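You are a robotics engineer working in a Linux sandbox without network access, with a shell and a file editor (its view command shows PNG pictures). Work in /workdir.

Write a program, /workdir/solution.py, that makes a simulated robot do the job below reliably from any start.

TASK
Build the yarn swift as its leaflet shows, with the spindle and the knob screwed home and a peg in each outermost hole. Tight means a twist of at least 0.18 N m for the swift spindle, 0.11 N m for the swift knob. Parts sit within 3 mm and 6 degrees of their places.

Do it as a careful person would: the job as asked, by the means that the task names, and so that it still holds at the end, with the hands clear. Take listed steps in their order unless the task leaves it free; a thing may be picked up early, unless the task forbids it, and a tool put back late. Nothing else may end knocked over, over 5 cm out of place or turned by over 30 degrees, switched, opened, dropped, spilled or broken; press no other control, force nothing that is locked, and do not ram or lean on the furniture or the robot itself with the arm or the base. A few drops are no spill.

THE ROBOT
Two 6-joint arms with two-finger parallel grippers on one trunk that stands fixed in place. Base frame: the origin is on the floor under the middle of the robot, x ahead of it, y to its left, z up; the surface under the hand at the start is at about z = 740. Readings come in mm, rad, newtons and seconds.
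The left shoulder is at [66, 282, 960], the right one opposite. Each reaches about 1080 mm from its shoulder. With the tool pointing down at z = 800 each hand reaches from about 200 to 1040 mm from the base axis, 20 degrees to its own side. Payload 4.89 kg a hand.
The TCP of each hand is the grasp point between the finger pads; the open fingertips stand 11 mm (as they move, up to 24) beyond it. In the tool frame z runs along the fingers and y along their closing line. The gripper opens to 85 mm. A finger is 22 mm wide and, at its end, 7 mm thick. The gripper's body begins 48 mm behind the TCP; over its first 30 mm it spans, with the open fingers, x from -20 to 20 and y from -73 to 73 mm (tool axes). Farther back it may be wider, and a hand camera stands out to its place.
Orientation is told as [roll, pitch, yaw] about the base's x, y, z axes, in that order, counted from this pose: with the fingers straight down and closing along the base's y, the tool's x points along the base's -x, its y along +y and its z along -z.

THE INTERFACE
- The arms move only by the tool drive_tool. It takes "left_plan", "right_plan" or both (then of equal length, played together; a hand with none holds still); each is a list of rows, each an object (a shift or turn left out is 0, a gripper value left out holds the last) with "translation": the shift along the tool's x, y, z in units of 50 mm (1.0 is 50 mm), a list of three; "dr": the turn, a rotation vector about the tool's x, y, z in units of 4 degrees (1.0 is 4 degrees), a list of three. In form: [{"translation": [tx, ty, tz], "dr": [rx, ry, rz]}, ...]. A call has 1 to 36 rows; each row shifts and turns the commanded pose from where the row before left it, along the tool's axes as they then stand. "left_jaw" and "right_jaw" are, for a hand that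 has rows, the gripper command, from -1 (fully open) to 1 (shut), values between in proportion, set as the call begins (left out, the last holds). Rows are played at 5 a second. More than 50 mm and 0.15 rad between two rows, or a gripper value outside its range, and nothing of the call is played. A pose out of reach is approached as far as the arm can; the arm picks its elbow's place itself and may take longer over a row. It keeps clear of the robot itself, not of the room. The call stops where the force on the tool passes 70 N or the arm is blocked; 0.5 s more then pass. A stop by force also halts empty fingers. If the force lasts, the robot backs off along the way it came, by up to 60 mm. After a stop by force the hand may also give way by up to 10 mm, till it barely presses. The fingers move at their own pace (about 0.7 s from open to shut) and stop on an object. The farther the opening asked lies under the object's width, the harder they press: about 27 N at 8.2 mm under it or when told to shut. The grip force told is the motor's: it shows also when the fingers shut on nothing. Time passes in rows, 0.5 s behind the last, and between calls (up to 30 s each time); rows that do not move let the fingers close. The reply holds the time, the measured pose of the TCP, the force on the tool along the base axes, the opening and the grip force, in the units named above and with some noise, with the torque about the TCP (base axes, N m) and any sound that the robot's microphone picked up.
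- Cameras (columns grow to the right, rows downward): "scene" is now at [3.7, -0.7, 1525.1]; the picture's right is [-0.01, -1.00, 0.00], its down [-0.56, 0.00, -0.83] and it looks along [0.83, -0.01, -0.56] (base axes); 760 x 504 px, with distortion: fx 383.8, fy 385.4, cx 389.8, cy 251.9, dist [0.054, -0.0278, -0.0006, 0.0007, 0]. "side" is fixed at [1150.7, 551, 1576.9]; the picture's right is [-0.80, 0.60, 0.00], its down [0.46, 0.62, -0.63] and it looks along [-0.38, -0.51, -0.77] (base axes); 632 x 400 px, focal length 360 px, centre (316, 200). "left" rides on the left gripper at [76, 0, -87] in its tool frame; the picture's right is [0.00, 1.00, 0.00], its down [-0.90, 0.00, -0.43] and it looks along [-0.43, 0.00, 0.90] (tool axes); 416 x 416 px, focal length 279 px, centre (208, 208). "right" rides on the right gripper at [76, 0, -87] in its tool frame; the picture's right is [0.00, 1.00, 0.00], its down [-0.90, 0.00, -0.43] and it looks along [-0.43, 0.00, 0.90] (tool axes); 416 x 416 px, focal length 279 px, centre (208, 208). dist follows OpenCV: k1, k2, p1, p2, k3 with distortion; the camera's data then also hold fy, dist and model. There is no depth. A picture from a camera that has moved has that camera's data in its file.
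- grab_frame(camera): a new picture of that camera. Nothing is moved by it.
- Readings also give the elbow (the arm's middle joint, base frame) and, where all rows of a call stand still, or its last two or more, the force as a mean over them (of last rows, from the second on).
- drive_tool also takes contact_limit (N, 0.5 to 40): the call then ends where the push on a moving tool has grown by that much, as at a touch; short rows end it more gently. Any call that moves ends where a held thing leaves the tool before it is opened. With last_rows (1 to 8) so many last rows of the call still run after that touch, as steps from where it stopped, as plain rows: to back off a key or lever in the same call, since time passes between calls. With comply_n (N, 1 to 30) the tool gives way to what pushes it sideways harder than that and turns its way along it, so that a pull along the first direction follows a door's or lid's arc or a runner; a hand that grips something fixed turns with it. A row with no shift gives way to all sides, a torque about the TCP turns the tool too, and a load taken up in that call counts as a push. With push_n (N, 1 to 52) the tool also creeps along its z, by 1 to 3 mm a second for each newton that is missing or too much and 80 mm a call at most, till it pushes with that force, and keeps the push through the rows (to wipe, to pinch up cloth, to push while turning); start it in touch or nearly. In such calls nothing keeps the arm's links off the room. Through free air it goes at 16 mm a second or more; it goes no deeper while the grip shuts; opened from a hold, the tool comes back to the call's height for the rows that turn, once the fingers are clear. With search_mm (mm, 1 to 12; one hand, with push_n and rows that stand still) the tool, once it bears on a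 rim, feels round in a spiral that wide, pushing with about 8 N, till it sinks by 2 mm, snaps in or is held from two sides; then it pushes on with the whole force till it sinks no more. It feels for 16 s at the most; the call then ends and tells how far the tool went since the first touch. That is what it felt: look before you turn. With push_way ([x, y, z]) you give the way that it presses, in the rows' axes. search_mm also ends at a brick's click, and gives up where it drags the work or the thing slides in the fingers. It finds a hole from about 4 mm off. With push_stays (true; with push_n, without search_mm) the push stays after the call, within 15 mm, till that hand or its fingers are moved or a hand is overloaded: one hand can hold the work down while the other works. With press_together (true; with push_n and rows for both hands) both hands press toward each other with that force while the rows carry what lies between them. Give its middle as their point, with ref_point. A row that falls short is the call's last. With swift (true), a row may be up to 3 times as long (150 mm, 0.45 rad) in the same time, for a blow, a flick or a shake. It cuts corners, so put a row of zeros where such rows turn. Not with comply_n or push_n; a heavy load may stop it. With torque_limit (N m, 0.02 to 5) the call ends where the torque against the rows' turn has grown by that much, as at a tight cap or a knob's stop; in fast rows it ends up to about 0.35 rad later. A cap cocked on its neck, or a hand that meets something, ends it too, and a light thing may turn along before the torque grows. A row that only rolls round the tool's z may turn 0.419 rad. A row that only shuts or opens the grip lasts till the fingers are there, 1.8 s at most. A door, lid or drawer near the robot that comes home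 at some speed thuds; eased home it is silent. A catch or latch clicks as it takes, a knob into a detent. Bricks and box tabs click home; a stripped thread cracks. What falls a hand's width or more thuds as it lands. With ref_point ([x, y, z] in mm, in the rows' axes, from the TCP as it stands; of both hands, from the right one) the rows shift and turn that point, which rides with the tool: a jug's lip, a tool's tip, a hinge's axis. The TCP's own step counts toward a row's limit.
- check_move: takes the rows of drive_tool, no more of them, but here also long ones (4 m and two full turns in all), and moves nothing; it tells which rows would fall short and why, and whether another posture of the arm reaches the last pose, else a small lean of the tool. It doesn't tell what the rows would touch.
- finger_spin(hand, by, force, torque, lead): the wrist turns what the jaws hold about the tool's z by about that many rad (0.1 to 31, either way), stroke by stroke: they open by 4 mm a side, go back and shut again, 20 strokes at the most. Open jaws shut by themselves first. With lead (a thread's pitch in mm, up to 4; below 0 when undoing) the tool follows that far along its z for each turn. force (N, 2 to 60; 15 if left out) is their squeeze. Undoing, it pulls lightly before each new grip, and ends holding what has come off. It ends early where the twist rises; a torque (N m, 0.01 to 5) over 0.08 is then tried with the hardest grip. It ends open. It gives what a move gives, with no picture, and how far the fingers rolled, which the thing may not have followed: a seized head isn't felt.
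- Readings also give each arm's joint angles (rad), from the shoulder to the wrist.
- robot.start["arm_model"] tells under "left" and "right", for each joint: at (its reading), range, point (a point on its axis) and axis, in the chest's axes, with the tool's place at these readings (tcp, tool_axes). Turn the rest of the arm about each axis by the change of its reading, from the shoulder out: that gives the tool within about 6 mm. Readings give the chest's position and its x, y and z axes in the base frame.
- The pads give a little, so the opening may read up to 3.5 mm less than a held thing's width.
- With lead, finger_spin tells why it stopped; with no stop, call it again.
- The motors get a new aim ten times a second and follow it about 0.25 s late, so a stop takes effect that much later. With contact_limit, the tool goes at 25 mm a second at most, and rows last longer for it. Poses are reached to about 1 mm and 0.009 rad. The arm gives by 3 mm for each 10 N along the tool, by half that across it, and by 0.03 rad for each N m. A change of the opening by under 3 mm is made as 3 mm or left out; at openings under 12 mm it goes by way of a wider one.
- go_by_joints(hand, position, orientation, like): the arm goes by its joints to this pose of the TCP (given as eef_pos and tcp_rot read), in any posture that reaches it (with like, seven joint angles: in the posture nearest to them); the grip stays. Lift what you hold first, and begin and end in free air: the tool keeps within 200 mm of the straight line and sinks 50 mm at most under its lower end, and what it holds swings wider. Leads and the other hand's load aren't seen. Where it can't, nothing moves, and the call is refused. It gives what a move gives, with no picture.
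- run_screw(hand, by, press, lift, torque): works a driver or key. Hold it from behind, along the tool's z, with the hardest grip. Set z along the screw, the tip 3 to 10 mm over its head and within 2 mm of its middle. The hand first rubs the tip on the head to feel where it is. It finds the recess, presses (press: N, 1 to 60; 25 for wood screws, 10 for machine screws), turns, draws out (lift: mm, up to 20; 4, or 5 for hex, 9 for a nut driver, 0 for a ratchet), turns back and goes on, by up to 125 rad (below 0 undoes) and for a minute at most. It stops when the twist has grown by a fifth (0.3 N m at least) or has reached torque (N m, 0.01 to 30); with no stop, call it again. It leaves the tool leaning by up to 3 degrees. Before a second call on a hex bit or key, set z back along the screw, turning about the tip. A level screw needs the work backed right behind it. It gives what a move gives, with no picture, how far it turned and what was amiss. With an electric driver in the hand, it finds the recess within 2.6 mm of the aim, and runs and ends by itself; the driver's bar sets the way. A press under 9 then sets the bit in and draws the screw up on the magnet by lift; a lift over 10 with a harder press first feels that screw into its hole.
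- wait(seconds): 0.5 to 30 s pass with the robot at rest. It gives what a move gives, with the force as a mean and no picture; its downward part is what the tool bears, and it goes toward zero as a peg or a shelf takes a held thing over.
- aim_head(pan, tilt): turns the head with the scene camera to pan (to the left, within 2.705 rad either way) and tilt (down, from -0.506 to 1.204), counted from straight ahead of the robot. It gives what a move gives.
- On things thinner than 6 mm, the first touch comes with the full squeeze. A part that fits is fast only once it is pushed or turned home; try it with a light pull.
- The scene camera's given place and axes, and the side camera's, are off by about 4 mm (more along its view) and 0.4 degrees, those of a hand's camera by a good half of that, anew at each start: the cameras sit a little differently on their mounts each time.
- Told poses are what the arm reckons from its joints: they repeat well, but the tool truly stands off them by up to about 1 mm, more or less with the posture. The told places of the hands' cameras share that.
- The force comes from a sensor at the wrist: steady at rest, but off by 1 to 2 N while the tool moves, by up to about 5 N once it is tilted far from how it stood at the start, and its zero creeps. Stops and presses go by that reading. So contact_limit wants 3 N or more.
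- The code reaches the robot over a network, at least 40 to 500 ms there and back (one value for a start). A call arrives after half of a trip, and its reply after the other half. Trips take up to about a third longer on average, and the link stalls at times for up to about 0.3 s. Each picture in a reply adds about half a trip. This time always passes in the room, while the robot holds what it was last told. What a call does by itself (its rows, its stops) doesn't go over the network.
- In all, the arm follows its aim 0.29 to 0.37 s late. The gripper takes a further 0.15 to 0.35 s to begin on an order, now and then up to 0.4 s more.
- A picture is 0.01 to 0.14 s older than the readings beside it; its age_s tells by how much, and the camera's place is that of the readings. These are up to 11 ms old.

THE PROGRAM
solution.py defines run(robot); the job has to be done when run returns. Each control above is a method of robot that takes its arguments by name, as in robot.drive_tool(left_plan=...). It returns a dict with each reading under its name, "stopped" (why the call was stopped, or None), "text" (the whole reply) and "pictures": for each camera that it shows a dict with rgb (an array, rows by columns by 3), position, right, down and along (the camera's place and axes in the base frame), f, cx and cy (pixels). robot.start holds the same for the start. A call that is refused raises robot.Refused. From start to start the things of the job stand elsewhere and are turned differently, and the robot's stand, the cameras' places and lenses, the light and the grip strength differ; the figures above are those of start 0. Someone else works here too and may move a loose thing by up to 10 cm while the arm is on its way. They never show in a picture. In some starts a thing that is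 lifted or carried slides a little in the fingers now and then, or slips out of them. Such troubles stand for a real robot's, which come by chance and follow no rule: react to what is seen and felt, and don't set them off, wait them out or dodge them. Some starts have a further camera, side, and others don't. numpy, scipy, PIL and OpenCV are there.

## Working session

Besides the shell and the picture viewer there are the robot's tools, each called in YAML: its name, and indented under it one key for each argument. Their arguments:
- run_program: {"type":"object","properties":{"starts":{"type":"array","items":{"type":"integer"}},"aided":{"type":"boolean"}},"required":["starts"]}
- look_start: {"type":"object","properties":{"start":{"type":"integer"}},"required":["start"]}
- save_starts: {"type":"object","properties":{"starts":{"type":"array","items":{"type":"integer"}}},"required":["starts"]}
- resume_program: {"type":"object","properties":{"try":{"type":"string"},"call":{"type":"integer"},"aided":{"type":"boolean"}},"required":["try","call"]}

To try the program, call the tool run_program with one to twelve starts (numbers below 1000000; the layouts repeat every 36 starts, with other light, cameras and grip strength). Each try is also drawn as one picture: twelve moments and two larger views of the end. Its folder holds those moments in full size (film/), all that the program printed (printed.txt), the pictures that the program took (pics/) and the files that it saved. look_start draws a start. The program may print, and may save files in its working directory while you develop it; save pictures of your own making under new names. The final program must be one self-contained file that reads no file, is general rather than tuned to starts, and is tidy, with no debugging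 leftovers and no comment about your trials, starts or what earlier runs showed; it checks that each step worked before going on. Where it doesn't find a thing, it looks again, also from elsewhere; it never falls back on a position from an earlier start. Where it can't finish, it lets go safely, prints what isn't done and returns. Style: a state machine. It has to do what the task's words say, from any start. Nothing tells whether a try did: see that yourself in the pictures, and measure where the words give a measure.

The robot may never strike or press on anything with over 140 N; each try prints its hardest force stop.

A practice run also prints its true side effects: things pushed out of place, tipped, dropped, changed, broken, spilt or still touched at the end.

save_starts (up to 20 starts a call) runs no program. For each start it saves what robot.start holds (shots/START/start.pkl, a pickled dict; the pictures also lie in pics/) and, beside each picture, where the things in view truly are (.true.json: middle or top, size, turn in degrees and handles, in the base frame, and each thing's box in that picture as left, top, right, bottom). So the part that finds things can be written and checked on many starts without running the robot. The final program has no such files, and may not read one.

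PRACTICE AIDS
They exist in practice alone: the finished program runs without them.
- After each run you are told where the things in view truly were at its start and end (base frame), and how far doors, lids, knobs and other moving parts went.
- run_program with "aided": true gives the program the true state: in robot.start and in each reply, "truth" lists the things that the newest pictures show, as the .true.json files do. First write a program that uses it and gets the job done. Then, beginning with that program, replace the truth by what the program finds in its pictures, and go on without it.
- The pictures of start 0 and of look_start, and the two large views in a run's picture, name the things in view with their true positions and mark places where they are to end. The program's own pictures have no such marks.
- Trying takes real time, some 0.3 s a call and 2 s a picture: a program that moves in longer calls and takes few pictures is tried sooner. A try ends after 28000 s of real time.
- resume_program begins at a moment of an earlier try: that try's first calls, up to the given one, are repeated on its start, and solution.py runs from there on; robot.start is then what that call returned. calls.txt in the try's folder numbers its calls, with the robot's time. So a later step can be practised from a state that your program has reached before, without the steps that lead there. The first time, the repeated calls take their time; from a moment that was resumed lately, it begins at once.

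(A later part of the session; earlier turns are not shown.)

```bash
cd /workdir && cat src/c_arm.py
```

```text
# --------------------------------------------------------------------------
# The arms: reach, bulk and motion
# --------------------------------------------------------------------------

TOOL_DOWN = np.diag([-1.0, 1.0, -1.0])
CAMERA_MOUNT = pose((76, 0, -87), axes([-0.43, 0, 0.903], LEFT))
UPPER_ARM, FOREARM, WRIST_OFFSET, WRIST_LINK, TOOL_LENGTH = 425.0, 392.0, 134.0, 100.0, 242.0
MAX_STRETCH, MAX_ROLL = 808.0, 168 * DEG
WIDEST = 85.0


class Setback(Exception):
    """Something did not go as planned; part is what may no longer be where it was thought to be."""

    def __init__(self, message, part=None):
        super().__init__(message)
        self.part = part


def fingertip(gap):
    """How far the fingertips stand beyond the TCP."""
    return float(np.interp(gap, [0, 15, 30, 45, 60, 85], [24.6, 24.8, 24.2, 22.4, 19.3, 11.5]))


def gripper_spheres(gap):
    """The gripper with its camera as spheres (x, y, z, radius) in the tool frame."""
    tip, inner = fingertip(gap), gap / 2
    finger = [(x, inner + y, tip - back, 0) for x in (-11, -5.5, 0, 5.5, 11)
              for y, back in ((0, 0), (0, 9), (0, 18), (0, 27), (0, 37), (7, 0), (8, 7), (13, 14), (14, 22), (14, 30))]
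    knuckle, elbow = (inner + 10, tip - 44), (inner + 24, tip - 50)
    joint = (55 + 0.1 * gap, -68 - 0.28 * gap)
    for a, b in ((knuckle, elbow), (elbow, joint), (knuckle, (14, -78)), (joint, (30, -95))):
        finger += [(x, y, z, 8) for y, z in line(a, b, 13) for x in (-10, 10)]
    finger = np.array(finger, float)
    palm = [(x, y, z, 10) for x in (-10, 10) for y, z in ((0, -58), (-14, -60), (14, -60), (-30, -74), (30, -74))]
    body = [(x, y, z, 20) for x, y, z in np.vstack([ring(21, -98, 8), ring(21, -122, 8)])]
    body += [(0, 0, z, 43) for z in (-150, -185, -220)]
    fittings = [(83, 0, -100, 20), (58, 0, -112, 10)] + [(-46, y, z, 16) for y in (-9, 9) for z in (-92, -108)]
    return np.vstack([finger, finger * [1, -1, 1, 1], palm, body, fittings])


def touching(spot, rotation):
    """The tool pose, turned like this, whose shut fingers have their lowest point at the spot."""
    spheres = gripper_spheres(0.0)
    points = spheres[spheres[:, 3] == 0, :3] @ rotation.T
    return pose(spot - points[points[:, 2] < points[:, 2].min() + 0.1].mean(0), rotation)


class Posture:
    """How an arm stands for each of a stack of tool poses."""

    def __init__(self, side, tools):
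        self.tools = tools = np.asarray(tools)
        self.side, self.shoulder = side, np.array([60.0, 420.0 * side, 960.0])
        along = tools[..., :3, 2]
        self.wrist = tools[..., :3, 3] - TOOL_LENGTH * along - self.shoulder
        pan = (np.arctan2(self.wrist[..., 1], self.wrist[..., 0])
               + side * np.arcsin(np.minimum(WRIST_OFFSET / norm(self.wrist[..., :2]), 1)))
        self.out = np.stack([np.cos(pan), np.sin(pan), 0 * pan], -1)
        self.across = np.cross(UP, self.out)
        self.link = unit(np.cross(along, self.across))
        self.end = self.wrist - WRIST_LINK * self.link + side * WRIST_OFFSET * self.across
        self.stretch = norm(self.end)
        x = tools[..., :3, 0]
        self.roll = np.arctan2(np.sum(np.cross(self.link, x) * along, -1), -np.sum(self.link * x, -1))
        self.reachable = ((self.stretch < MAX_STRETCH) & (self.stretch > 260) & (np.abs(self.roll) < MAX_ROLL)
                          & (np.abs(np.sum(along * self.across, -1)) < 0.88) & (along[..., 2] < -0.3))

    def strain(self):
        """A cost that grows as the tool leans and as the arm nears its limits."""
        lean = angle_between(self.tools[..., :3, 2], -UP)
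        cost = lean / (45 * DEG) + 0.5 * (self.roll / MAX_ROLL) ** 4 + (np.maximum(self.stretch - 700, 0) / 110) ** 2
        return np.where(self.reachable, cost, np.inf)

    def spheres(self):
        """The arm's links as spheres: middles (..., k, 3) and radii (k)."""
        span = np.minimum(self.stretch, UPPER_ARM + FOREARM - 1)[..., None]
        foot = (UPPER_ARM ** 2 + span ** 2 - FOREARM ** 2) / (2 * span)
        way = unit(self.end)
        elbow = foot * way + np.sqrt(np.maximum(UPPER_ARM ** 2 - foot ** 2, 0)) * np.cross(way, self.across)
        inward = -self.side * WRIST_OFFSET * self.across
        chain = [(0.5 * elbow + inward, elbow + inward, 5), (elbow, self.end, 9),
                 (self.end, self.end + 1.15 * inward, 4), (self.end + inward, self.wrist, 3),
                 (self.wrist, self.wrist - 15 * self.tools[..., :3, 2], 2)]
        middles = [a + (b - a) * share for a, b, count in chain for share in np.linspace(0, 1, count)]
        return np.stack(middles, -2) + self.shoulder, np.array([62.0] * 6 + [48.0] * 7 + [62.0] * 2 + [48.0] * 8)


def with_roll(side, position, along, roll):
    """The tool pose at this position and direction with the wrist rolled this far."""
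    link = Posture(side, pose(position, axes(along, -AHEAD))).link
    return pose(position, axes(along, turn(-unit(along) * roll) @ -link))


def sweep(side, start, end, step=40.0, step_angle=0.12):
    """Tool poses along the straight way from start to end, within the wrist's range."""
    rolls = Posture(side, [start, end]).roll
    tilt = turn_vector(swing(start[:3, 2], end[:3, 2]))
    count = int(np.ceil(max(norm(end[:3, 3] - start[:3, 3]) / step,
                            (abs(rolls[1] - rolls[0]) + norm(tilt)) / step_angle, 1)))
    shares = np.arange(1, count + 1) / count
    if norm(turn_vector(start[:3, :3].T @ end[:3, :3])) < 0.2 and abs(rolls[1] - rolls[0]) < 2:
        whole = turn_vector(end[:3, :3] @ start[:3, :3].T)
        return [moved(turned(start, turn(whole * s)), s * (end[:3, 3] - start[:3, 3])) for s in shares]
    return [with_roll(side, start[:3, 3] + s * (end[:3, 3] - start[:3, 3]), turn(tilt * s) @ start[:3, 2],
                      rolls[0] + s * (rolls[1] - rolls[0])) for s in shares]


class Hand:
    """One arm: its readings, its commanded pose and what it holds."""

    def __init__(self, robot, name, side):
        self.robot, self.name, self.side = robot, name, side
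        self.camera, self.rest = Camera(), pose((480, 400 * side, 1020), TOOL_DOWN)
        # The part between the fingers, its pose in the tool frame, the gap when it was taken, and where it lay.
        self.held, self.grip, self.width, self.origin = None, None, 0.0, None
        # Its pose there when it was taken or last slid, and the level axes of the taking in the tool frame.
        self.taken, self.level = None, None
        self.read(robot.start)
        self.aim = self.tool

    def read(self, reply):
        name = self.name
        rotation = Rotation.from_euler("xyz", reply[name + "_tcp_rot"]).as_matrix() @ TOOL_DOWN
        self.tool = pose(reply[name + "_eef_pos"], rotation)
        self.gap = reply[name + "_finger_gap"]
        if self.held:
            self.held.pose = self.tool @ self.grip

    @property
    def is_parked(self):
        return norm(self.tool[:3, 3] - self.rest[:3, 3]) < 10

    def spheres(self, tools=None, gap=None):
        """Gripper and links as spheres, at the present pose or at a stack of poses."""
        tools = self.tool if tools is None else np.asarray(tools)
        gripper = gripper_spheres(self.gap if gap is None else gap)
        links, radii = Posture(self.side, tools).spheres()
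        return np.concatenate([carry(tools, gripper[:, :3]), links], -2), np.append(gripper[:, 3], radii)

    def follow(self, tools, gap=None, **options):
        """Drives through these tool poses; tells whether the contact_limit or torque_limit ended it."""
        rows, last = [], self.aim
        for tool in tools:
            step = inverse(last) @ tool
            spin = turn_vector(step[:3, :3])
            count = int(np.ceil(max(norm(step[:3, 3]) / 48, norm(spin) / 0.145, 1)))
            rows += [{"translation": (turn(-spin * i / count) @ step[:3, 3] / count / 50).tolist(),
                      "dr": (spin / count / (4 * DEG)).tolist()} for i in range(count)]
            last = tool
        if gap is not None:
            options[self.name + "_jaw"] = float(np.clip(1 - 2 * gap / WIDEST, -1, 1))
        for start in range(0, len(rows), 36):
            reply = self.robot.drive_tool(**{self.name + "_plan": rows[start:start + 36]}, **options)
            if reply["stopped"]:
                break
        self.read(reply)
        self.track(self.tool if reply["stopped"] or "push_n" in options else last)
        stop = reply["stopped"] or ""
        if self.held and ("left the tool" in stop or self.gap < self.width - 4):
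            part, self.held = self.held, None
            raise Setback(f"the {part.name} slipped out of the fingers", part)
        if stop and "asked" not in stop and "search_mm" not in options:
            raise Setback(f"the {self.name} arm was stopped: {stop}")
        return bool(stop)

    def track(self, aim):
        """Keeps the commanded pose, which is never told, within the arm's precision of the measured one."""
        offset = np.clip(aim[:3, 3] - self.tool[:3, 3], -0.7, 0.7)
        twist = np.clip(turn_vector(aim[:3, :3] @ self.tool[:3, :3].T), -0.006, 0.006)
        self.aim = moved(turned(self.tool, turn(twist)), offset)

    def drive(self, *waypoints, step=40.0, **options):
        """Goes straight from waypoint to waypoint, by step mm a row, with a rest at each."""
        tools, last = [], self.aim
        for waypoint in waypoints:
            tools += sweep(self.side, last, waypoint, step, min(0.14, step / 280 + 0.01)) + [waypoint]
            last = waypoint
        return self.follow(tools, **options)

    def press_down(self, force, shifts, **options):
        """Presses straight down for one row at each of these shifts from the present pose."""
        self.follow([moved(self.aim, shift) for shift in shifts], push_n=force, push_way=(-self.tool[2, :3]).tolist(),
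                    **options)

    def set_gap(self, gap):
        self.follow([self.aim], gap=gap)

    def take(self, part, grip):
        self.held, self.grip, self.taken, self.width = part, grip, grip, self.gap
        self.level = axes(self.tool[2, :3], np.cross(LEFT, self.tool[2, :3]))
        part.pose = self.tool @ grip

    def let_go(self, gap):
        self.held = None
        self.set_gap(gap)

    def spin(self, by, lead, torque):
        """Turns what is between the fingers; tells whether the twist reached the torque."""
        self.held = None
        reply = self.robot.finger_spin(hand=self.name, by=by, lead=lead, torque=torque)
        self.read(reply)
        self.track(self.tool)
        return "torque asked" in (reply["stopped"] or "")
```

```bash
cd /workdir && cat src/f_planning.py
```

```text
# --------------------------------------------------------------------------
# The scene, and planning grips and paths in it
# --------------------------------------------------------------------------

APPROACH = 45.0  # the straight stretch before a grip and after letting go
CARRY_HEIGHT = 38.0
CROSSWISE = pose(rotation=turn(UP * np.pi / 2)) @ FLIP


class Scene:
    """Where everything is believed to be. A pose of None means that it has to be looked for."""

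    def __init__(self):
        self.board = Part("board", BOARD, pose((800, 100, BOARD_TOP - BOARD_SIZE[2] / 2)))
        self.holder, self.leaflet = Part("peg holder", HOLDER), Part("leaflet", LEAFLET)
        self.foot, self.cross_foot = Part("swift foot", SWIFT_FOOT), Part("cross foot", CROSS_FOOT)
        self.spindle, self.knob = Part("spindle", SPINDLE), Part("knob", KNOB)
        self.arms = [Part("arm", ARM) for _ in range(2)]
        self.washers = [Part("washer", WASHER) for _ in range(2)]
        self.pegs = [Part("peg", PEG) for _ in range(4)]
        self.parts = [self.foot, self.cross_foot, *self.arms, *self.pegs, self.spindle, *self.washers, self.knob]
        self.built = []  # the parts that are in their places
        self.site = None  # the swift foot's place

    def things(self, *without):
        everything = [*self.parts, self.holder, self.board, self.leaflet]
        return [thing for thing in everything if thing.pose is not None and thing not in without]

    def loose(self):
        return [part for part in self.parts if part not in self.built]

    def in_holder(self, part):
        return part.shape is PEG and part.axis[2] > 0.95 and self.holder.distance(part.position - 42 * UP) < 0

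    def room_at_site(self, site, shape, points):
        """How much nearer than it should a loose part (its points) is to where the swift will stand."""
        local = np.abs((points - site[..., None, :3, 3]) @ site[..., :3, :3])[..., :2]
        along, across = local.max(-1), local.min(-1)
        reach, margin = (172, 16) if shape in (WASHER, KNOB, PEG) else (120, 28)
        return np.hypot(np.maximum(along - reach, 0), np.maximum(across - 20, 0)).min(-1) - margin

    def room_for_swift(self, part):
        site = self.foot.pose if self.built else self.site
        return self.room_at_site(site, part.shape, carry(part.pose, part.shape.surface))

    def in_the_way(self, but):
        """The loose parts that lie where the swift is to stand, and a knob that lies so that it could roll off."""
        parts = [part for part in self.loose() if part is not but and not self.in_holder(part)
                 and (self.room_for_swift(part) < 0 or part is self.knob and abs(part.axis[2]) < 0.5)]
        return sorted(parts, key=lambda part: part is not self.knob)

    def choose_site(self):
        """A place on the board that both hands reach well and that calls for the least clearing."""
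        sites = np.array([self.board.pose @ pose((x, y, 13.5), turn(UP * yaw * DEG))
                          for x, y, yaw in grid(range(-80, 41, 10), range(-130, 131, 10), range(0, 90, 15))])
        ends = carry(inverse(self.board.pose) @ sites, grid((-120, 120), (-20, 20), [0]))
        ends = np.concatenate([ends, carry(inverse(self.board.pose) @ sites @ CROSSWISE,
                                           grid((-120, 120), (-20, 20), [0]))], 1)
        sites = sites[np.all(np.abs(ends[..., :2]) < BOARD_SIZE[:2] / 2 - 8, (1, 2))]
        spots = carry(sites, np.vstack([[0, 0, 90], ring(PEG_RADIUS, 100, 4)]))
        tools = moved(np.broadcast_to(pose(rotation=TOOL_DOWN), (*spots.shape[:2], 4, 4)), spots)
        left, right = ((np.maximum(Posture(side, tools).stretch - 700, 0) / 110) ** 2 for side in (1, -1))
        cost = 2 * np.minimum(left, right)[:, 0] + 0.3 * (left + right)[:, 0] + np.minimum(left, right).mean(1)
        for part in self.loose():
            if part.shape is PEG:
                cost += np.maximum(225 - norm(sites[:, :2, 3] - part.position[:2]), 0) / 15
            elif part is not self.foot:
                room = self.room_at_site(sites, part.shape, carry(part.pose, part.shape.surface))
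                cost += np.where(room < 4, 3.0 if part.shape.is_bar else 2.0, 0.5 * np.exp(-np.abs(room) / 15))
        cost += 20 * (self.room_at_site(sites, HOLDER, carry(self.holder.pose, HOLDER.surface)) < 10)
        sites = [sites[cost.argmin()] @ pose(rotation=turn(UP * quarter * np.pi / 2)) for quarter in range(4)]
        self.site = max(sites, key=lambda site: site[:3, 0] @ self.foot.pose[:3, 0])

    def ways_out(self, part):
        """The level shifts that bring the part into the open, best first. A long part goes along or across itself."""
        count = 4 if part.shape.radius > 30 else 16
        shifts = np.vstack([[0, 0, 0], *(ring(length, 0, count) for length in (30, 60, 95, 130))])
        shifts = shifts @ turn(UP * bearing(part.lengthwise)).T
        points = carry(part.pose, part.shape.surface[::2]) + 4 * UP
        ways = points + np.linspace(0, 1, 12)[:, None, None] * shifts[:, None, None]
        room = clearance(ways, 0.0, self.things(part), 3.0)
        spots = part.position + shifts
        around = np.min([other.distance(ways[:, -1] + UP * rise) - rise / 2
                         for other in self.things(part, self.board) for rise in (0, 50)], 0)
        reach = np.min([norm(spots[:, :2] - [60, 420 * side]) for side in (1, -1)], 0)
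        edge = (BOARD_SIZE[:2] / 2 - np.abs(carry(inverse(self.board.pose), spots)[:, :2])).min(-1)
        costs = (2 * np.exp(-around / 25).mean(-1) + np.maximum(reach - 820, 0) / 60 + 0.5 * np.exp(-edge / 25)
                 + norm(shifts) / 1500)
        costs[(room.min(-1) < room[0, 0] - 0.5) | (edge < min(edge[0] - 3, 20))] = np.inf
        return [shifts[i] for i in np.argsort(costs) if i and np.isfinite(costs[i])]

    def free_places(self, part, rotation):
        """A few poses, well apart, for putting the part aside turned like this: [(pose, cost)]."""
        spots = carry(self.board.pose, grid(range(-140, 141, 20), range(-340, 341, 20), [0])) * [1, 1, 0]
        poses = moved(np.broadcast_to(laid(part.shape, (0, 0), rotation, BOARD_TOP), (len(spots), 4, 4)), spots)
        points = carry(poses, part.shape.surface[::3])
        local = carry(inverse(self.board.pose), points.reshape(-1, 3)).reshape(points.shape)
        edge = (BOARD_SIZE[:2] / 2 - np.abs(local[..., :2])).min((1, 2)) + 60 * part.shape.is_bar
        room = np.min([other.distance(points).min(-1) for other in self.things(part, self.board)], 0)
        if part is not self.foot:
            site = self.foot.pose if self.built else self.site
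            room = np.minimum(room, self.room_at_site(site, part.shape, points) + 5)
        reach = sum(np.maximum(norm(spots[:, :2] - [60, 420 * side]) - 850, 0) for side in (1, -1))
        way = norm((spots - part.position)[:, :2])
        costs = 2 * np.exp(-room / 30) + 2 * np.exp(-edge / 25) + reach / 100 + way / 600
        costs[(room < 12) | (edge < 15)] = np.inf
        places = []
        while len(places) < 4 and np.isfinite(costs.min()):
            places.append((poses[costs.argmin()], costs.min()))
            costs[norm(spots - spots[costs.argmin()]) < 110] = np.inf
        return places


@dataclass
class Grip:
    """A part's pose in the tool frame, and its width between the pads."""
    at: np.ndarray
    width: float
    cost: float
    lean: float


@dataclass
class Move:
    """A hand takes a part by a grip, opened by so much, and brings it to a goal."""
    hand: Hand
    part: Part
    grip: Grip
    opening: float
    goal: np.ndarray
    cost: float


def grip_at(tip, along, closing, width, cost, lean):
    """The grip whose fingers point along and end at tip, all in the part's frame."""
    return Grip(inverse(pose(tip - along * fingertip(width), axes(along, np.cross(closing, along)))), width, cost, lean)


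def bar_grips(shape, rotation, leans=(0, 8, -8, 18, -18, 30, -30)):
    """The grips from above on a bar that is turned like this."""
    size, upright = shape.size, 2 if abs(rotation[2, 2]) > abs(rotation[2, 1]) else 1
    upper, closing = np.eye(3)[upright] * np.sign(rotation[2, upright]), np.eye(3)[3 - upright]
    deep = min(size[upright] - 2.5, 16)
    if upright == 1:
        holds = [(36, deep, 0), (60, deep, 1)]
    elif upper[2] > 0:
        holds = [(0, deep, 0), (20, deep - 2, 1), (45, deep - 4, 2), (70, deep - 4, 3)]
    else:
        holds = [(0, 9, 0), (35, deep - 2, 1), (60, deep - 4, 2)]
    return [grip_at(AHEAD * place + upper * (size[upright] / 2 - depth + 11 * np.sin(abs(lean))),
                    turn(closing * lean) @ -upper, way * closing, size[3 - upright], cost + abs(lean), lean)
            for offset, depth, cost in holds for place in {offset, -offset}
            for lean in np.array(leans) * DEG for way in (1, -1)]


def round_grips(shape, rotation):
    """The grips from above, across the band, on a round part that is turned like this."""
    (low, high, width), axis = shape.band, rotation[:, 2]
    band = np.linspace(low, high, 29)[:, None] * UP
    level = bearing(rotation.T @ np.cross(axis, UP if abs(axis[2]) < 0.999 else AHEAD))
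    tilt = angle_between(axis, UP) / DEG
    leans = np.unique(np.append(np.arange(-180, 180, 15), [8, -8, tilt, -tilt]).round()) * DEG
    stations = {PEG: (12, 0), SPINDLE: (-14.5, -10)}.get(shape, ((low + high) / 2,))
    grips = []
    for lean in leans:
        closings = [heading(level + i * 15 * DEG) for i in range(24)]
        closings = [closing for closing in closings if abs(rotation[2] @ closing) < 0.45
                    and rotation[2] @ turn(closing * lean) @ UP > 0.68]
        offsets = (0,) if not lean else (0, 5, -5, 8, -8) if shape is WASHER else (0, 5, -5)
        for station, depth, offset in grid(stations, (24, 14, 9, 6, 2.5, 1, 0), offsets) if closings else ():
            along = turn(LEFT * lean) @ -UP
            tip = UP * station + along * depth + np.cross(LEFT, along) * offset
            grip = grip_at(tip, along, LEFT, width, 0, lean)
            touch = carry(grip.at, band) - UP * fingertip(width)
            overlap = (high - low) * np.mean((np.abs(touch[:, 0]) < 10) & (touch[:, 2] < 0) & (touch[:, 2] > -36))
            bulk = gripper_spheres(width)
            bulk = bulk[bulk[:, 3] > 0]
            if overlap > 4 and (shape.distance(carry(inverse(grip.at), bulk[:, :3])) - bulk[:, 3]).min() > 2:
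                cost = (1.5 * (1 - min(overlap, 24) / min(high - low, 24)) + abs(offset) / 25
                        + 0.03 * max(8 - depth, 0) + 0.01 * abs(station - stations[0]))
                grips += [Grip(grip.at @ pose(rotation=turn(UP * (np.pi / 2 - bearing(closing)))), width,
                               cost + 2 * abs(rotation[2] @ closing), lean) for closing in closings]
    return grips


def end_grips(part):
    """The grips on the end faces of a lying spindle, knob or washer, for where its band is blocked."""
    if part.shape not in (SPINDLE, KNOB, WASHER) or abs(part.axis[2]) > 0.3:
        return []
    heights = np.concatenate([body.corners[:, 2] for body, colour in part.shape.bodies if colour != "steel"])
    middle, upper = UP * (heights.min() + heights.max()) / 2, unit(part.pose[2, :3] * [1, 1, 0])
    return [grip_at(middle + (5.5 if part.shape is SPINDLE else -3) * outward, -outward, way * UP,
                    np.ptp(heights), 1 + abs(lean), lean)
            for lean in np.array([0, 15, -15, 30, -30]) * DEG for outward in [turn(UP * lean) @ upper]
            for way in (1, -1)]


def grips_on(part):
    return (bar_grips if part.shape.is_bar else round_grips)(part.shape, part.pose[:3, :3])


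def goals_at(shape, places):
    """All the poses that are as good as these for a part of this shape; both are lists of (pose, cost)."""
    count = 2 if shape.is_bar else 24
    return [(at @ pose(rotation=turn(UP * 2 * np.pi * i / count)), cost) for at, cost in places for i in range(count)]


class Planner:
    def __init__(self, scene, hands):
        self.scene, self.hands = scene, hands
        self.tried = []  # (hand, tool pose) of each grip and hold so far

    def other(self, hand):
        return self.hands[hand is self.hands[0]]

    def room(self, hand, tools, gap, *without):
        return clearance(*hand.spheres(tools, gap), self.scene.things(*without), 25.0)

    def staleness(self, hand, tools):
        """A cost on poses that the hand has tried before, so that a new try goes another way."""
        return sum(1.5 * ((norm(tools[:, :3, 3] - tool[:3, 3]) < 20) & (norm(tools[:, :3, 0] - tool[:3, 0]) < 0.4))
                   for who, tool in self.tried if who is hand)

    def cramp(self, hand, tools, gap, width, part):
        """The cost of the tight places for fingers that come to these poses and shut; inf where they can't."""
        tools = np.asarray(tools)
        ways = np.stack([backed(tools, back) for back in (0, 9, 20, 32, APPROACH)], 1)
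        lifts = np.stack([moved(tools, UP * rise) for rise in (0, CARRY_HEIGHT / 2, CARRY_HEIGHT)], 1)
        sides = np.minimum(self.room(hand, ways, gap, part, self.scene.board).min(-1),
                           self.room(hand, lifts, width, part, self.scene.board).min(-1))
        below = clearance(*hand.spheres(tools, width), [self.scene.board], 25.0)
        possible = (np.minimum(sides, below) > 0.9) & Posture(hand.side, ways).reachable.all(-1)
        possible &= self.clears_other(hand, moved(tools, UP * APPROACH))
        return np.where(possible, np.exp(-sides / 4) + 0.5 * np.exp(-below / 2), np.inf)

    def picks(self, hand, part, grips, onward):
        """The grips by which the hand can take the part, cheapest first with their onward costs.

        Yields (least cost in all, cost of the pick, grip, opening).
        """
        tools = np.array([part.pose @ inverse(grip.at) for grip in grips])
        costs = Posture(hand.side, tools).strain() + [grip.cost for grip in grips] + self.staleness(hand, tools)
        least = costs + onward
        order = [i for i in np.argsort(least) if np.isfinite(least[i])]
        for start in range(0, len(order), 40):
            batch, width = order[start:start + 40], grips[0].width
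            cramps = np.array([self.cramp(hand, tools[batch], width + extra, width, part) + penalty
                               for extra, penalty in ((16, 0), (8, 0.5))])
            for i, cramp in zip(batch, cramps.T):
                if np.isfinite(cramp.min()):
                    yield least[i], costs[i] + cramp.min(), grips[i], width + (16, 8)[cramp.argmin()]

    @staticmethod
    def goal_costs(hand, part, grip, goals, rise):
        """The tool poses for a part that is held by this grip at the goals, and what each costs the arm."""
        tools = np.array([goal for goal, _ in goals]) @ inverse(grip.at)
        costs = Posture(hand.side, tools).strain() + [cost for _, cost in goals]
        costs += 3 * np.abs(tools[:, 2, 1]) * (not part.shape.is_bar)
        costs[~Posture(hand.side, moved(tools, UP * rise)).reachable | (tools[:, 2, 2] > -0.66)] = np.inf
        return tools, costs

    def delivery(self, hand, part, grip, goals, rise, roll):
        """The cheapest of the goals (pose, cost) for a part that is held by this grip: (cost, pose)."""
        tools, costs = self.goal_costs(hand, part, grip, goals, rise)
        costs += 0.15 * np.abs(Posture(hand.side, tools).roll - roll)
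        order = [i for i in np.argsort(costs)[:24] if np.isfinite(costs[i])]
        if not order:
            return np.inf, None
        above = np.stack([moved(tools[order], UP * height) for height in np.arange(10, rise + 10, 12)], 1)
        costs = costs[order] + self.cramp(hand, tools[order], grip.width + 10, grip.width, part)
        costs[self.room(hand, above, grip.width, part).min(-1) < 2] = np.inf
        return costs.min(), goals[order[costs.argmin()]][0]

    def move(self, part, goals, rise, grips, hands=None):
        """The best way to bring a part by one of the grips down onto one of the goals from this height, or None."""
        best = Move(None, part, None, 0, None, np.inf)
        kinds = [tuple(grip.at[:3, 2:].round(2).flat) for grip in grips]  # alike but for a turn about the part's axis
        for hand in (hands or self.hands) if grips and goals else []:
            onward = {kind: self.goal_costs(hand, part, grip, goals, rise)[1].min()
                      for kind, grip in dict(zip(kinds, grips)).items()}
            picks = self.picks(hand, part, grips, [onward[kind] for kind in kinds])
            for least, cost, grip, opening in itertools.islice(picks, 50):
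                if least >= best.cost:
                    break
                roll = Posture(hand.side, part.pose @ inverse(grip.at)).roll
                rest, goal = self.delivery(hand, part, grip, goals, rise, roll)
                if cost + rest < best.cost:
                    best = Move(hand, part, grip, opening, goal, cost + rest)
        return best if best.hand else None

    def handover(self, part, goals):
        """Two moves that turn a bar over: one hand holds it upright, the other takes it by the other face."""
        here, shape, options = part.pose, part.shape, []
        for giver, end, shift in itertools.product(self.hands, (1, -1), (0, 150, -150)):
            taker, face = self.other(giver), LEFT * giver.side * np.sign(here[2, 2])
            upright = pose((self.scene.board.position[0] - 90, shift, 900 + shape.size[0] / 2), axes(face, UP * end))
            part.pose = here
            give = self.move(part, [(upright, 0)], 10, bar_grips(shape, here[:3, :3], (45, -45)), [giver])
            if give:
                tool, part.pose = upright @ inverse(give.grip.at), upright
                grips = [grip for grip in bar_grips(shape, goals[0][0][:3, :3], (45, -45))
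                         for other in [upright @ inverse(grip.at)] if abs(other[2, 3] - tool[2, 3]) > 50
                         and self.apart(taker, other, grip.width + 16, giver.spheres(tool, grip.width)) > 14]
                take = self.move(part, goals, CARRY_HEIGHT, grips, [taker])
                options += [(give.cost + take.cost, (give, take))] if take else []
        part.pose = here
        return min(options, key=first, default=(0, None))[1]

    def hindrance(self, part):
        """A loose part that leans on this one, or else the nearest that may keep the fingers from it."""
        raised = np.vstack([carry(moved(part.pose, UP * rise), part.shape.surface) for rise in (5, 15, 30)])
        rooms = {other: min(other.distance(raised).min(),
                            min(Part("", part.shape, moved(part.pose, UP * rise)).distance(
                                carry(other.pose, other.shape.surface)).min() for rise in (5, 15, 30)))
                 for other in self.scene.loose() if other is not part and not self.scene.in_holder(other)}
        return min(rooms.items(), key=lambda item: item[1], default=(None, np.inf))

    @staticmethod
    def pushes(part, way):
        """Poses of the shut fingers just behind the part; and for a washer, with a corner hooked into its hole."""
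        points, gripper = carry(part.pose, part.shape.surface), gripper_spheres(0.0)
        behind = part.middle + way * ((points - part.middle) @ way).min()
        square = [turn(UP * (bearing(way) + quarter * np.pi / 2)) @ TOOL_DOWN for quarter in range(4)]
        leans = [np.eye(3)] + [turn(tilt) for lean in (20, 40) for tilt in ring(lean * DEG, 0, 8)]
        tools = np.array([touching(np.append(behind[:2], height), lean @ rotation) for rotation in square
                          for height in (points[:, 2].min() + 2.5, part.middle[2]) for lean in leans])
        for _ in range(20):
            touches = (part.distance(carry(tools, gripper[:, :3])) - gripper[:, 3]).min(-1) < 3.5
            tools = moved(tools, -1.5 * way * touches[:, None])
        hooks = [touching(part.position + 1.5 * UP + 2 * way,
                          turn(np.cross(UP, way) * lean * DEG) @ turn(UP * np.pi / 4) @ rotation)
                 for rotation in square for lean in (35, 45) if part.shape is WASHER]
        return np.array([*tools, *hooks])

    def shove(self, part):
        """How shut fingers can push the part into the open: (hand, their first pose, their shift), or None."""
        for shift in self.scene.ways_out(part):
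            tools, options = self.pushes(part, unit(shift)), []
            ways = np.stack([backed(tools, back) for back in (0, 10, 25, APPROACH)]
                            + [moved(tools, share * shift) for share in np.linspace(0.2, 1, 5)], 1)
            for hand in self.hands:
                costs = Posture(hand.side, ways).strain().max(-1) + self.staleness(hand, tools)
                fit_for_it = np.isfinite(costs) & (self.room(hand, tools, 0.0, part) > 1.5)
                for cost, way in zip(costs[fit_for_it], ways[fit_for_it]):
                    room = min(self.room(hand, way, 0.0, part).min(), self.room(hand, way[1:4], 0.0).min())
                    if room > 1.5 and self.clears_other(hand, way[3]):
                        options.append((cost + np.exp(-room / 5), hand, way[0], shift))
            if options:
                return min(options, key=first)[1:]
        return None

    def apart(self, hand, tools, gap, spheres):
        """The room between the hand's arm at these poses and those spheres."""
        points, radii = hand.spheres(tools, gap)
        mine, theirs = (np.flatnonzero((r > 0) | (np.arange(len(r)) % 7 == 0)) for r in (radii, spheres[1]))
        points, radii = points[..., mine, :], radii[mine]
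        room = np.full(points.shape[:-2], 100.0)
        low, high = points.reshape(-1, 3).min(0) - 170, points.reshape(-1, 3).max(0) + 170
        for middle, radius in zip(spheres[0][theirs], spheres[1][theirs]):
            if np.all((middle > low) & (middle < high)):
                room = np.minimum(room, (norm(points - middle) - radii).min(-1) - radius)
        return room

    def clears_other(self, hand, tools):
        """Whether the hand at these poses keeps away from where the other one is parked."""
        other = self.other(hand)
        return self.apart(hand, tools, WIDEST, other.spheres(other.rest, WIDEST)) > 22

    def is_clear(self, hand, tool):
        """Whether the hand, with what it holds, has room at this pose."""
        points = carry(tool @ hand.grip, hand.held.shape.surface)
        return min(self.room(hand, tool, hand.gap, hand.held),
                   clearance(points, 0.0, self.scene.things(hand.held))) > 12 and self.clears_other(hand, tool)

    @staticmethod
    def routes(hand, end):
        """Yields (margin, waypoints): over ever greater heights, and at last with a detour at either end."""
        start = hand.aim

        def over(a, b, rise, pull=0):
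            height = max(a[2, 3], b[2, 3]) + rise
            inward = unit(-a[:3, 3] * [1, 1, 0]), unit([60, 420 * hand.side, 0] - b[:3, 3] * [1, 1, 0])
            return [a, *(moved(at, UP * (height - at[2, 3]) + pull * way) for at, way in zip((a, b), inward)), b, end]

        for margin in (12.0, 5.0):
            yield margin, [end]
            for rise, pull in grid((0, 20, 45, 75, 110, 150, 200), (0, 70)):
                yield margin, over(start, end, rise, pull)
        outs = [start, backed(start, 60), *(moved(start, shift) for shift in ring(35, 0, 8))]
        for margin, rise, a, b in itertools.product((5.0, 2.0), (45, 110, 170), outs, (end, backed(end, 60))):
            yield margin, over(a, b, rise)

    def path(self, hand, end, gap):
        """Waypoints of the lowest clear way to a tool pose, or None."""
        start, held = hand.aim, hand.held
        for margin, route in self.routes(hand, end):
            route = [w for w, before in zip(route, [start] + route) if np.abs(w - before).max() > 1e-6] or [end]
            tools = [start]
            for waypoint in route:
                tools += sweep(hand.side, tools[-1], waypoint, 12, 0.06)
            tools = np.array(tools)
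            posture = Posture(hand.side, tools)
            if not np.all(posture.reachable | (posture.stretch <= posture.stretch[0]) & ~posture.reachable[0]):
                continue
            room = self.room(hand, tools, gap, held)
            if held:
                room = np.minimum(room, clearance(carry(tools @ hand.grip, held.shape.surface), 0.0,
                                                  self.scene.things(held), 25.0))
            room = np.minimum(room, self.apart(hand, tools, gap, self.other(hand).spheres()) - 8)
            needed = margin
            for i in (0, -1):
                away = norm(tools[:, :2, 3] - tools[i, :2, 3]) + 100 * norm(tools[:, :3, 0] - tools[i, :3, 0])
                needed = np.minimum(needed, min(room[i], margin) - 1.5 + 0.3 * away)
            if np.all(room >= needed) and room[-1] > 0:
                return route
        return None

    def viewpoints(self, hand, points, distance, count, without=(), slant=0.0):
        """Tool poses, far apart, from which the hand's camera sees these points: (cost, poses)."""
        middle = points.mean(0)
        outward = unit((middle - [60, 420 * hand.side, 0]) * [1, 1, 0])
        ray = CAMERA_MOUNT[:3, :3] @ [0, np.sin(slant), np.cos(slant)]
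        tools, costs = [], []
        for azimuth, lean, scale in grid(range(-180, 180, 30), (0, 15, 30), (1, 1.25, 1.6)):
            rotation = turn(np.cross(outward, UP) * lean * DEG) @ turn(UP * azimuth * DEG) @ TOOL_DOWN
            tools.append(pose(middle - rotation @ (CAMERA_MOUNT[:3, 3] + ray * distance * scale), rotation))
            costs.append(1.5 * (scale - 1) + abs(azimuth) / 900)
        tools = np.array(tools)
        eyes = (tools @ CAMERA_MOUNT)[:, :3, 3]
        steps = np.cumsum(np.linspace(3, 10, 20))
        rays = points[:, None] + steps[:, None] * unit(eyes[:, None] - points)[:, :, None]
        local = (points - eyes[:, None]) @ (tools @ CAMERA_MOUNT)[:, :3, :3]
        right, down = np.moveaxis(local[..., :2] / local[..., 2:], -1, 0)
        hidden = ((clearance(rays, 0.0, self.scene.things(*without), 1.0) < 0)
                  | (np.abs(right) > 0.7) | (down < -0.7) | (down > 0.3))
        costs = costs + Posture(hand.side, tools).strain() + 4 * hidden.mean(-1)
        costs[(self.room(hand, tools, WIDEST) < 14) | ~self.clears_other(hand, tools)] = np.inf
        chosen, total = [], 0.0
        for _ in range(count):
            best = costs.argmin()
            chosen.append(tools[best])
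            total += costs[best]
            costs = costs + 3 * np.maximum(1 - angle_between(eyes - middle, eyes[best] - middle) / (45 * DEG), 0)
        rolls = Posture(hand.side, chosen).roll
        order = np.argsort(rolls * np.sign(rolls.mean() - Posture(hand.side, hand.aim).roll + 1e-6))
        return total, [chosen[i] for i in order]

    def hold(self, hand, screwing):
        """Where the shut hand can press a foot down while the other hand spins at that pose: (cost, pose)."""
        foot, tools = self.scene.foot.pose, []
        for quarter, azimuth, lean, roll in grid(range(4), (0, 45, -45, 75, -75, 90, -90), (45, 52, 58), range(4)):
            outward = foot[:3, :3] @ heading(quarter * np.pi / 2)
            away = turn(UP * azimuth * DEG) @ outward
            along = -away * np.sin(lean * DEG) - UP * np.cos(lean * DEG)
            spot = foot[:3, 3] + 103 * outward + 13 * np.sin(azimuth * DEG) * np.cross(UP, outward) + 9 * UP
            tools.append(touching(spot, axes(along, away) @ turn(UP * roll * np.pi / 2)))
        tools = np.array(tools)
        tools = tools[Posture(hand.side, tools).reachable & Posture(hand.side, backed(tools, 70)).reachable]
        if not len(tools):
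            return np.inf, None
        spinning = self.other(hand).spheres([screwing @ pose(rotation=turn(UP * i * np.pi / 6)) for i in range(12)], 50)
        spinning = spinning[0].reshape(-1, 3), np.tile(spinning[1], 12)
        ways = np.stack([backed(moved(tools, 4 * UP), back) for back in (-4, 10, 25, 45, 70)], 1)
        room = np.minimum(self.room(hand, ways, 0.0, self.scene.foot, self.scene.cross_foot).min(-1),
                          self.apart(hand, tools, 0.0, spinning) - 6)
        posture = Posture(hand.side, tools)
        sideways = np.sum(tools[:, :3, 2] * posture.across, -1)
        costs = np.where(room > 3, posture.strain() + 4 * np.exp(-room / 8) + 2 * sideways ** 4, np.inf)
        costs = costs + self.staleness(hand, tools)
        return costs.min(), tools[costs.argmin()]

    def turning(self, arms, change):
        """A hand and a pose from which it can grip one of the arms and turn them like this."""
        options = []
        for hand, arm, place, way in itertools.product(self.hands, arms, (85, -85), (1, -1)):
            tool = pose(arm.position + place * arm.pose[:3, 0] + UP * (fingertip(30) - 4),
                        axes(-UP, way * arm.pose[:3, 0]))
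            cost = Posture(hand.side, [tool, change @ tool]).strain().sum() + self.cramp(hand, [tool], 46, 30, arm)[0]
            options.append((cost, hand, tool))
        cost, hand, tool = min(options, key=first)
        if not np.isfinite(cost):
            raise Setback("there is no room to turn the arms")
        return hand, tool
```

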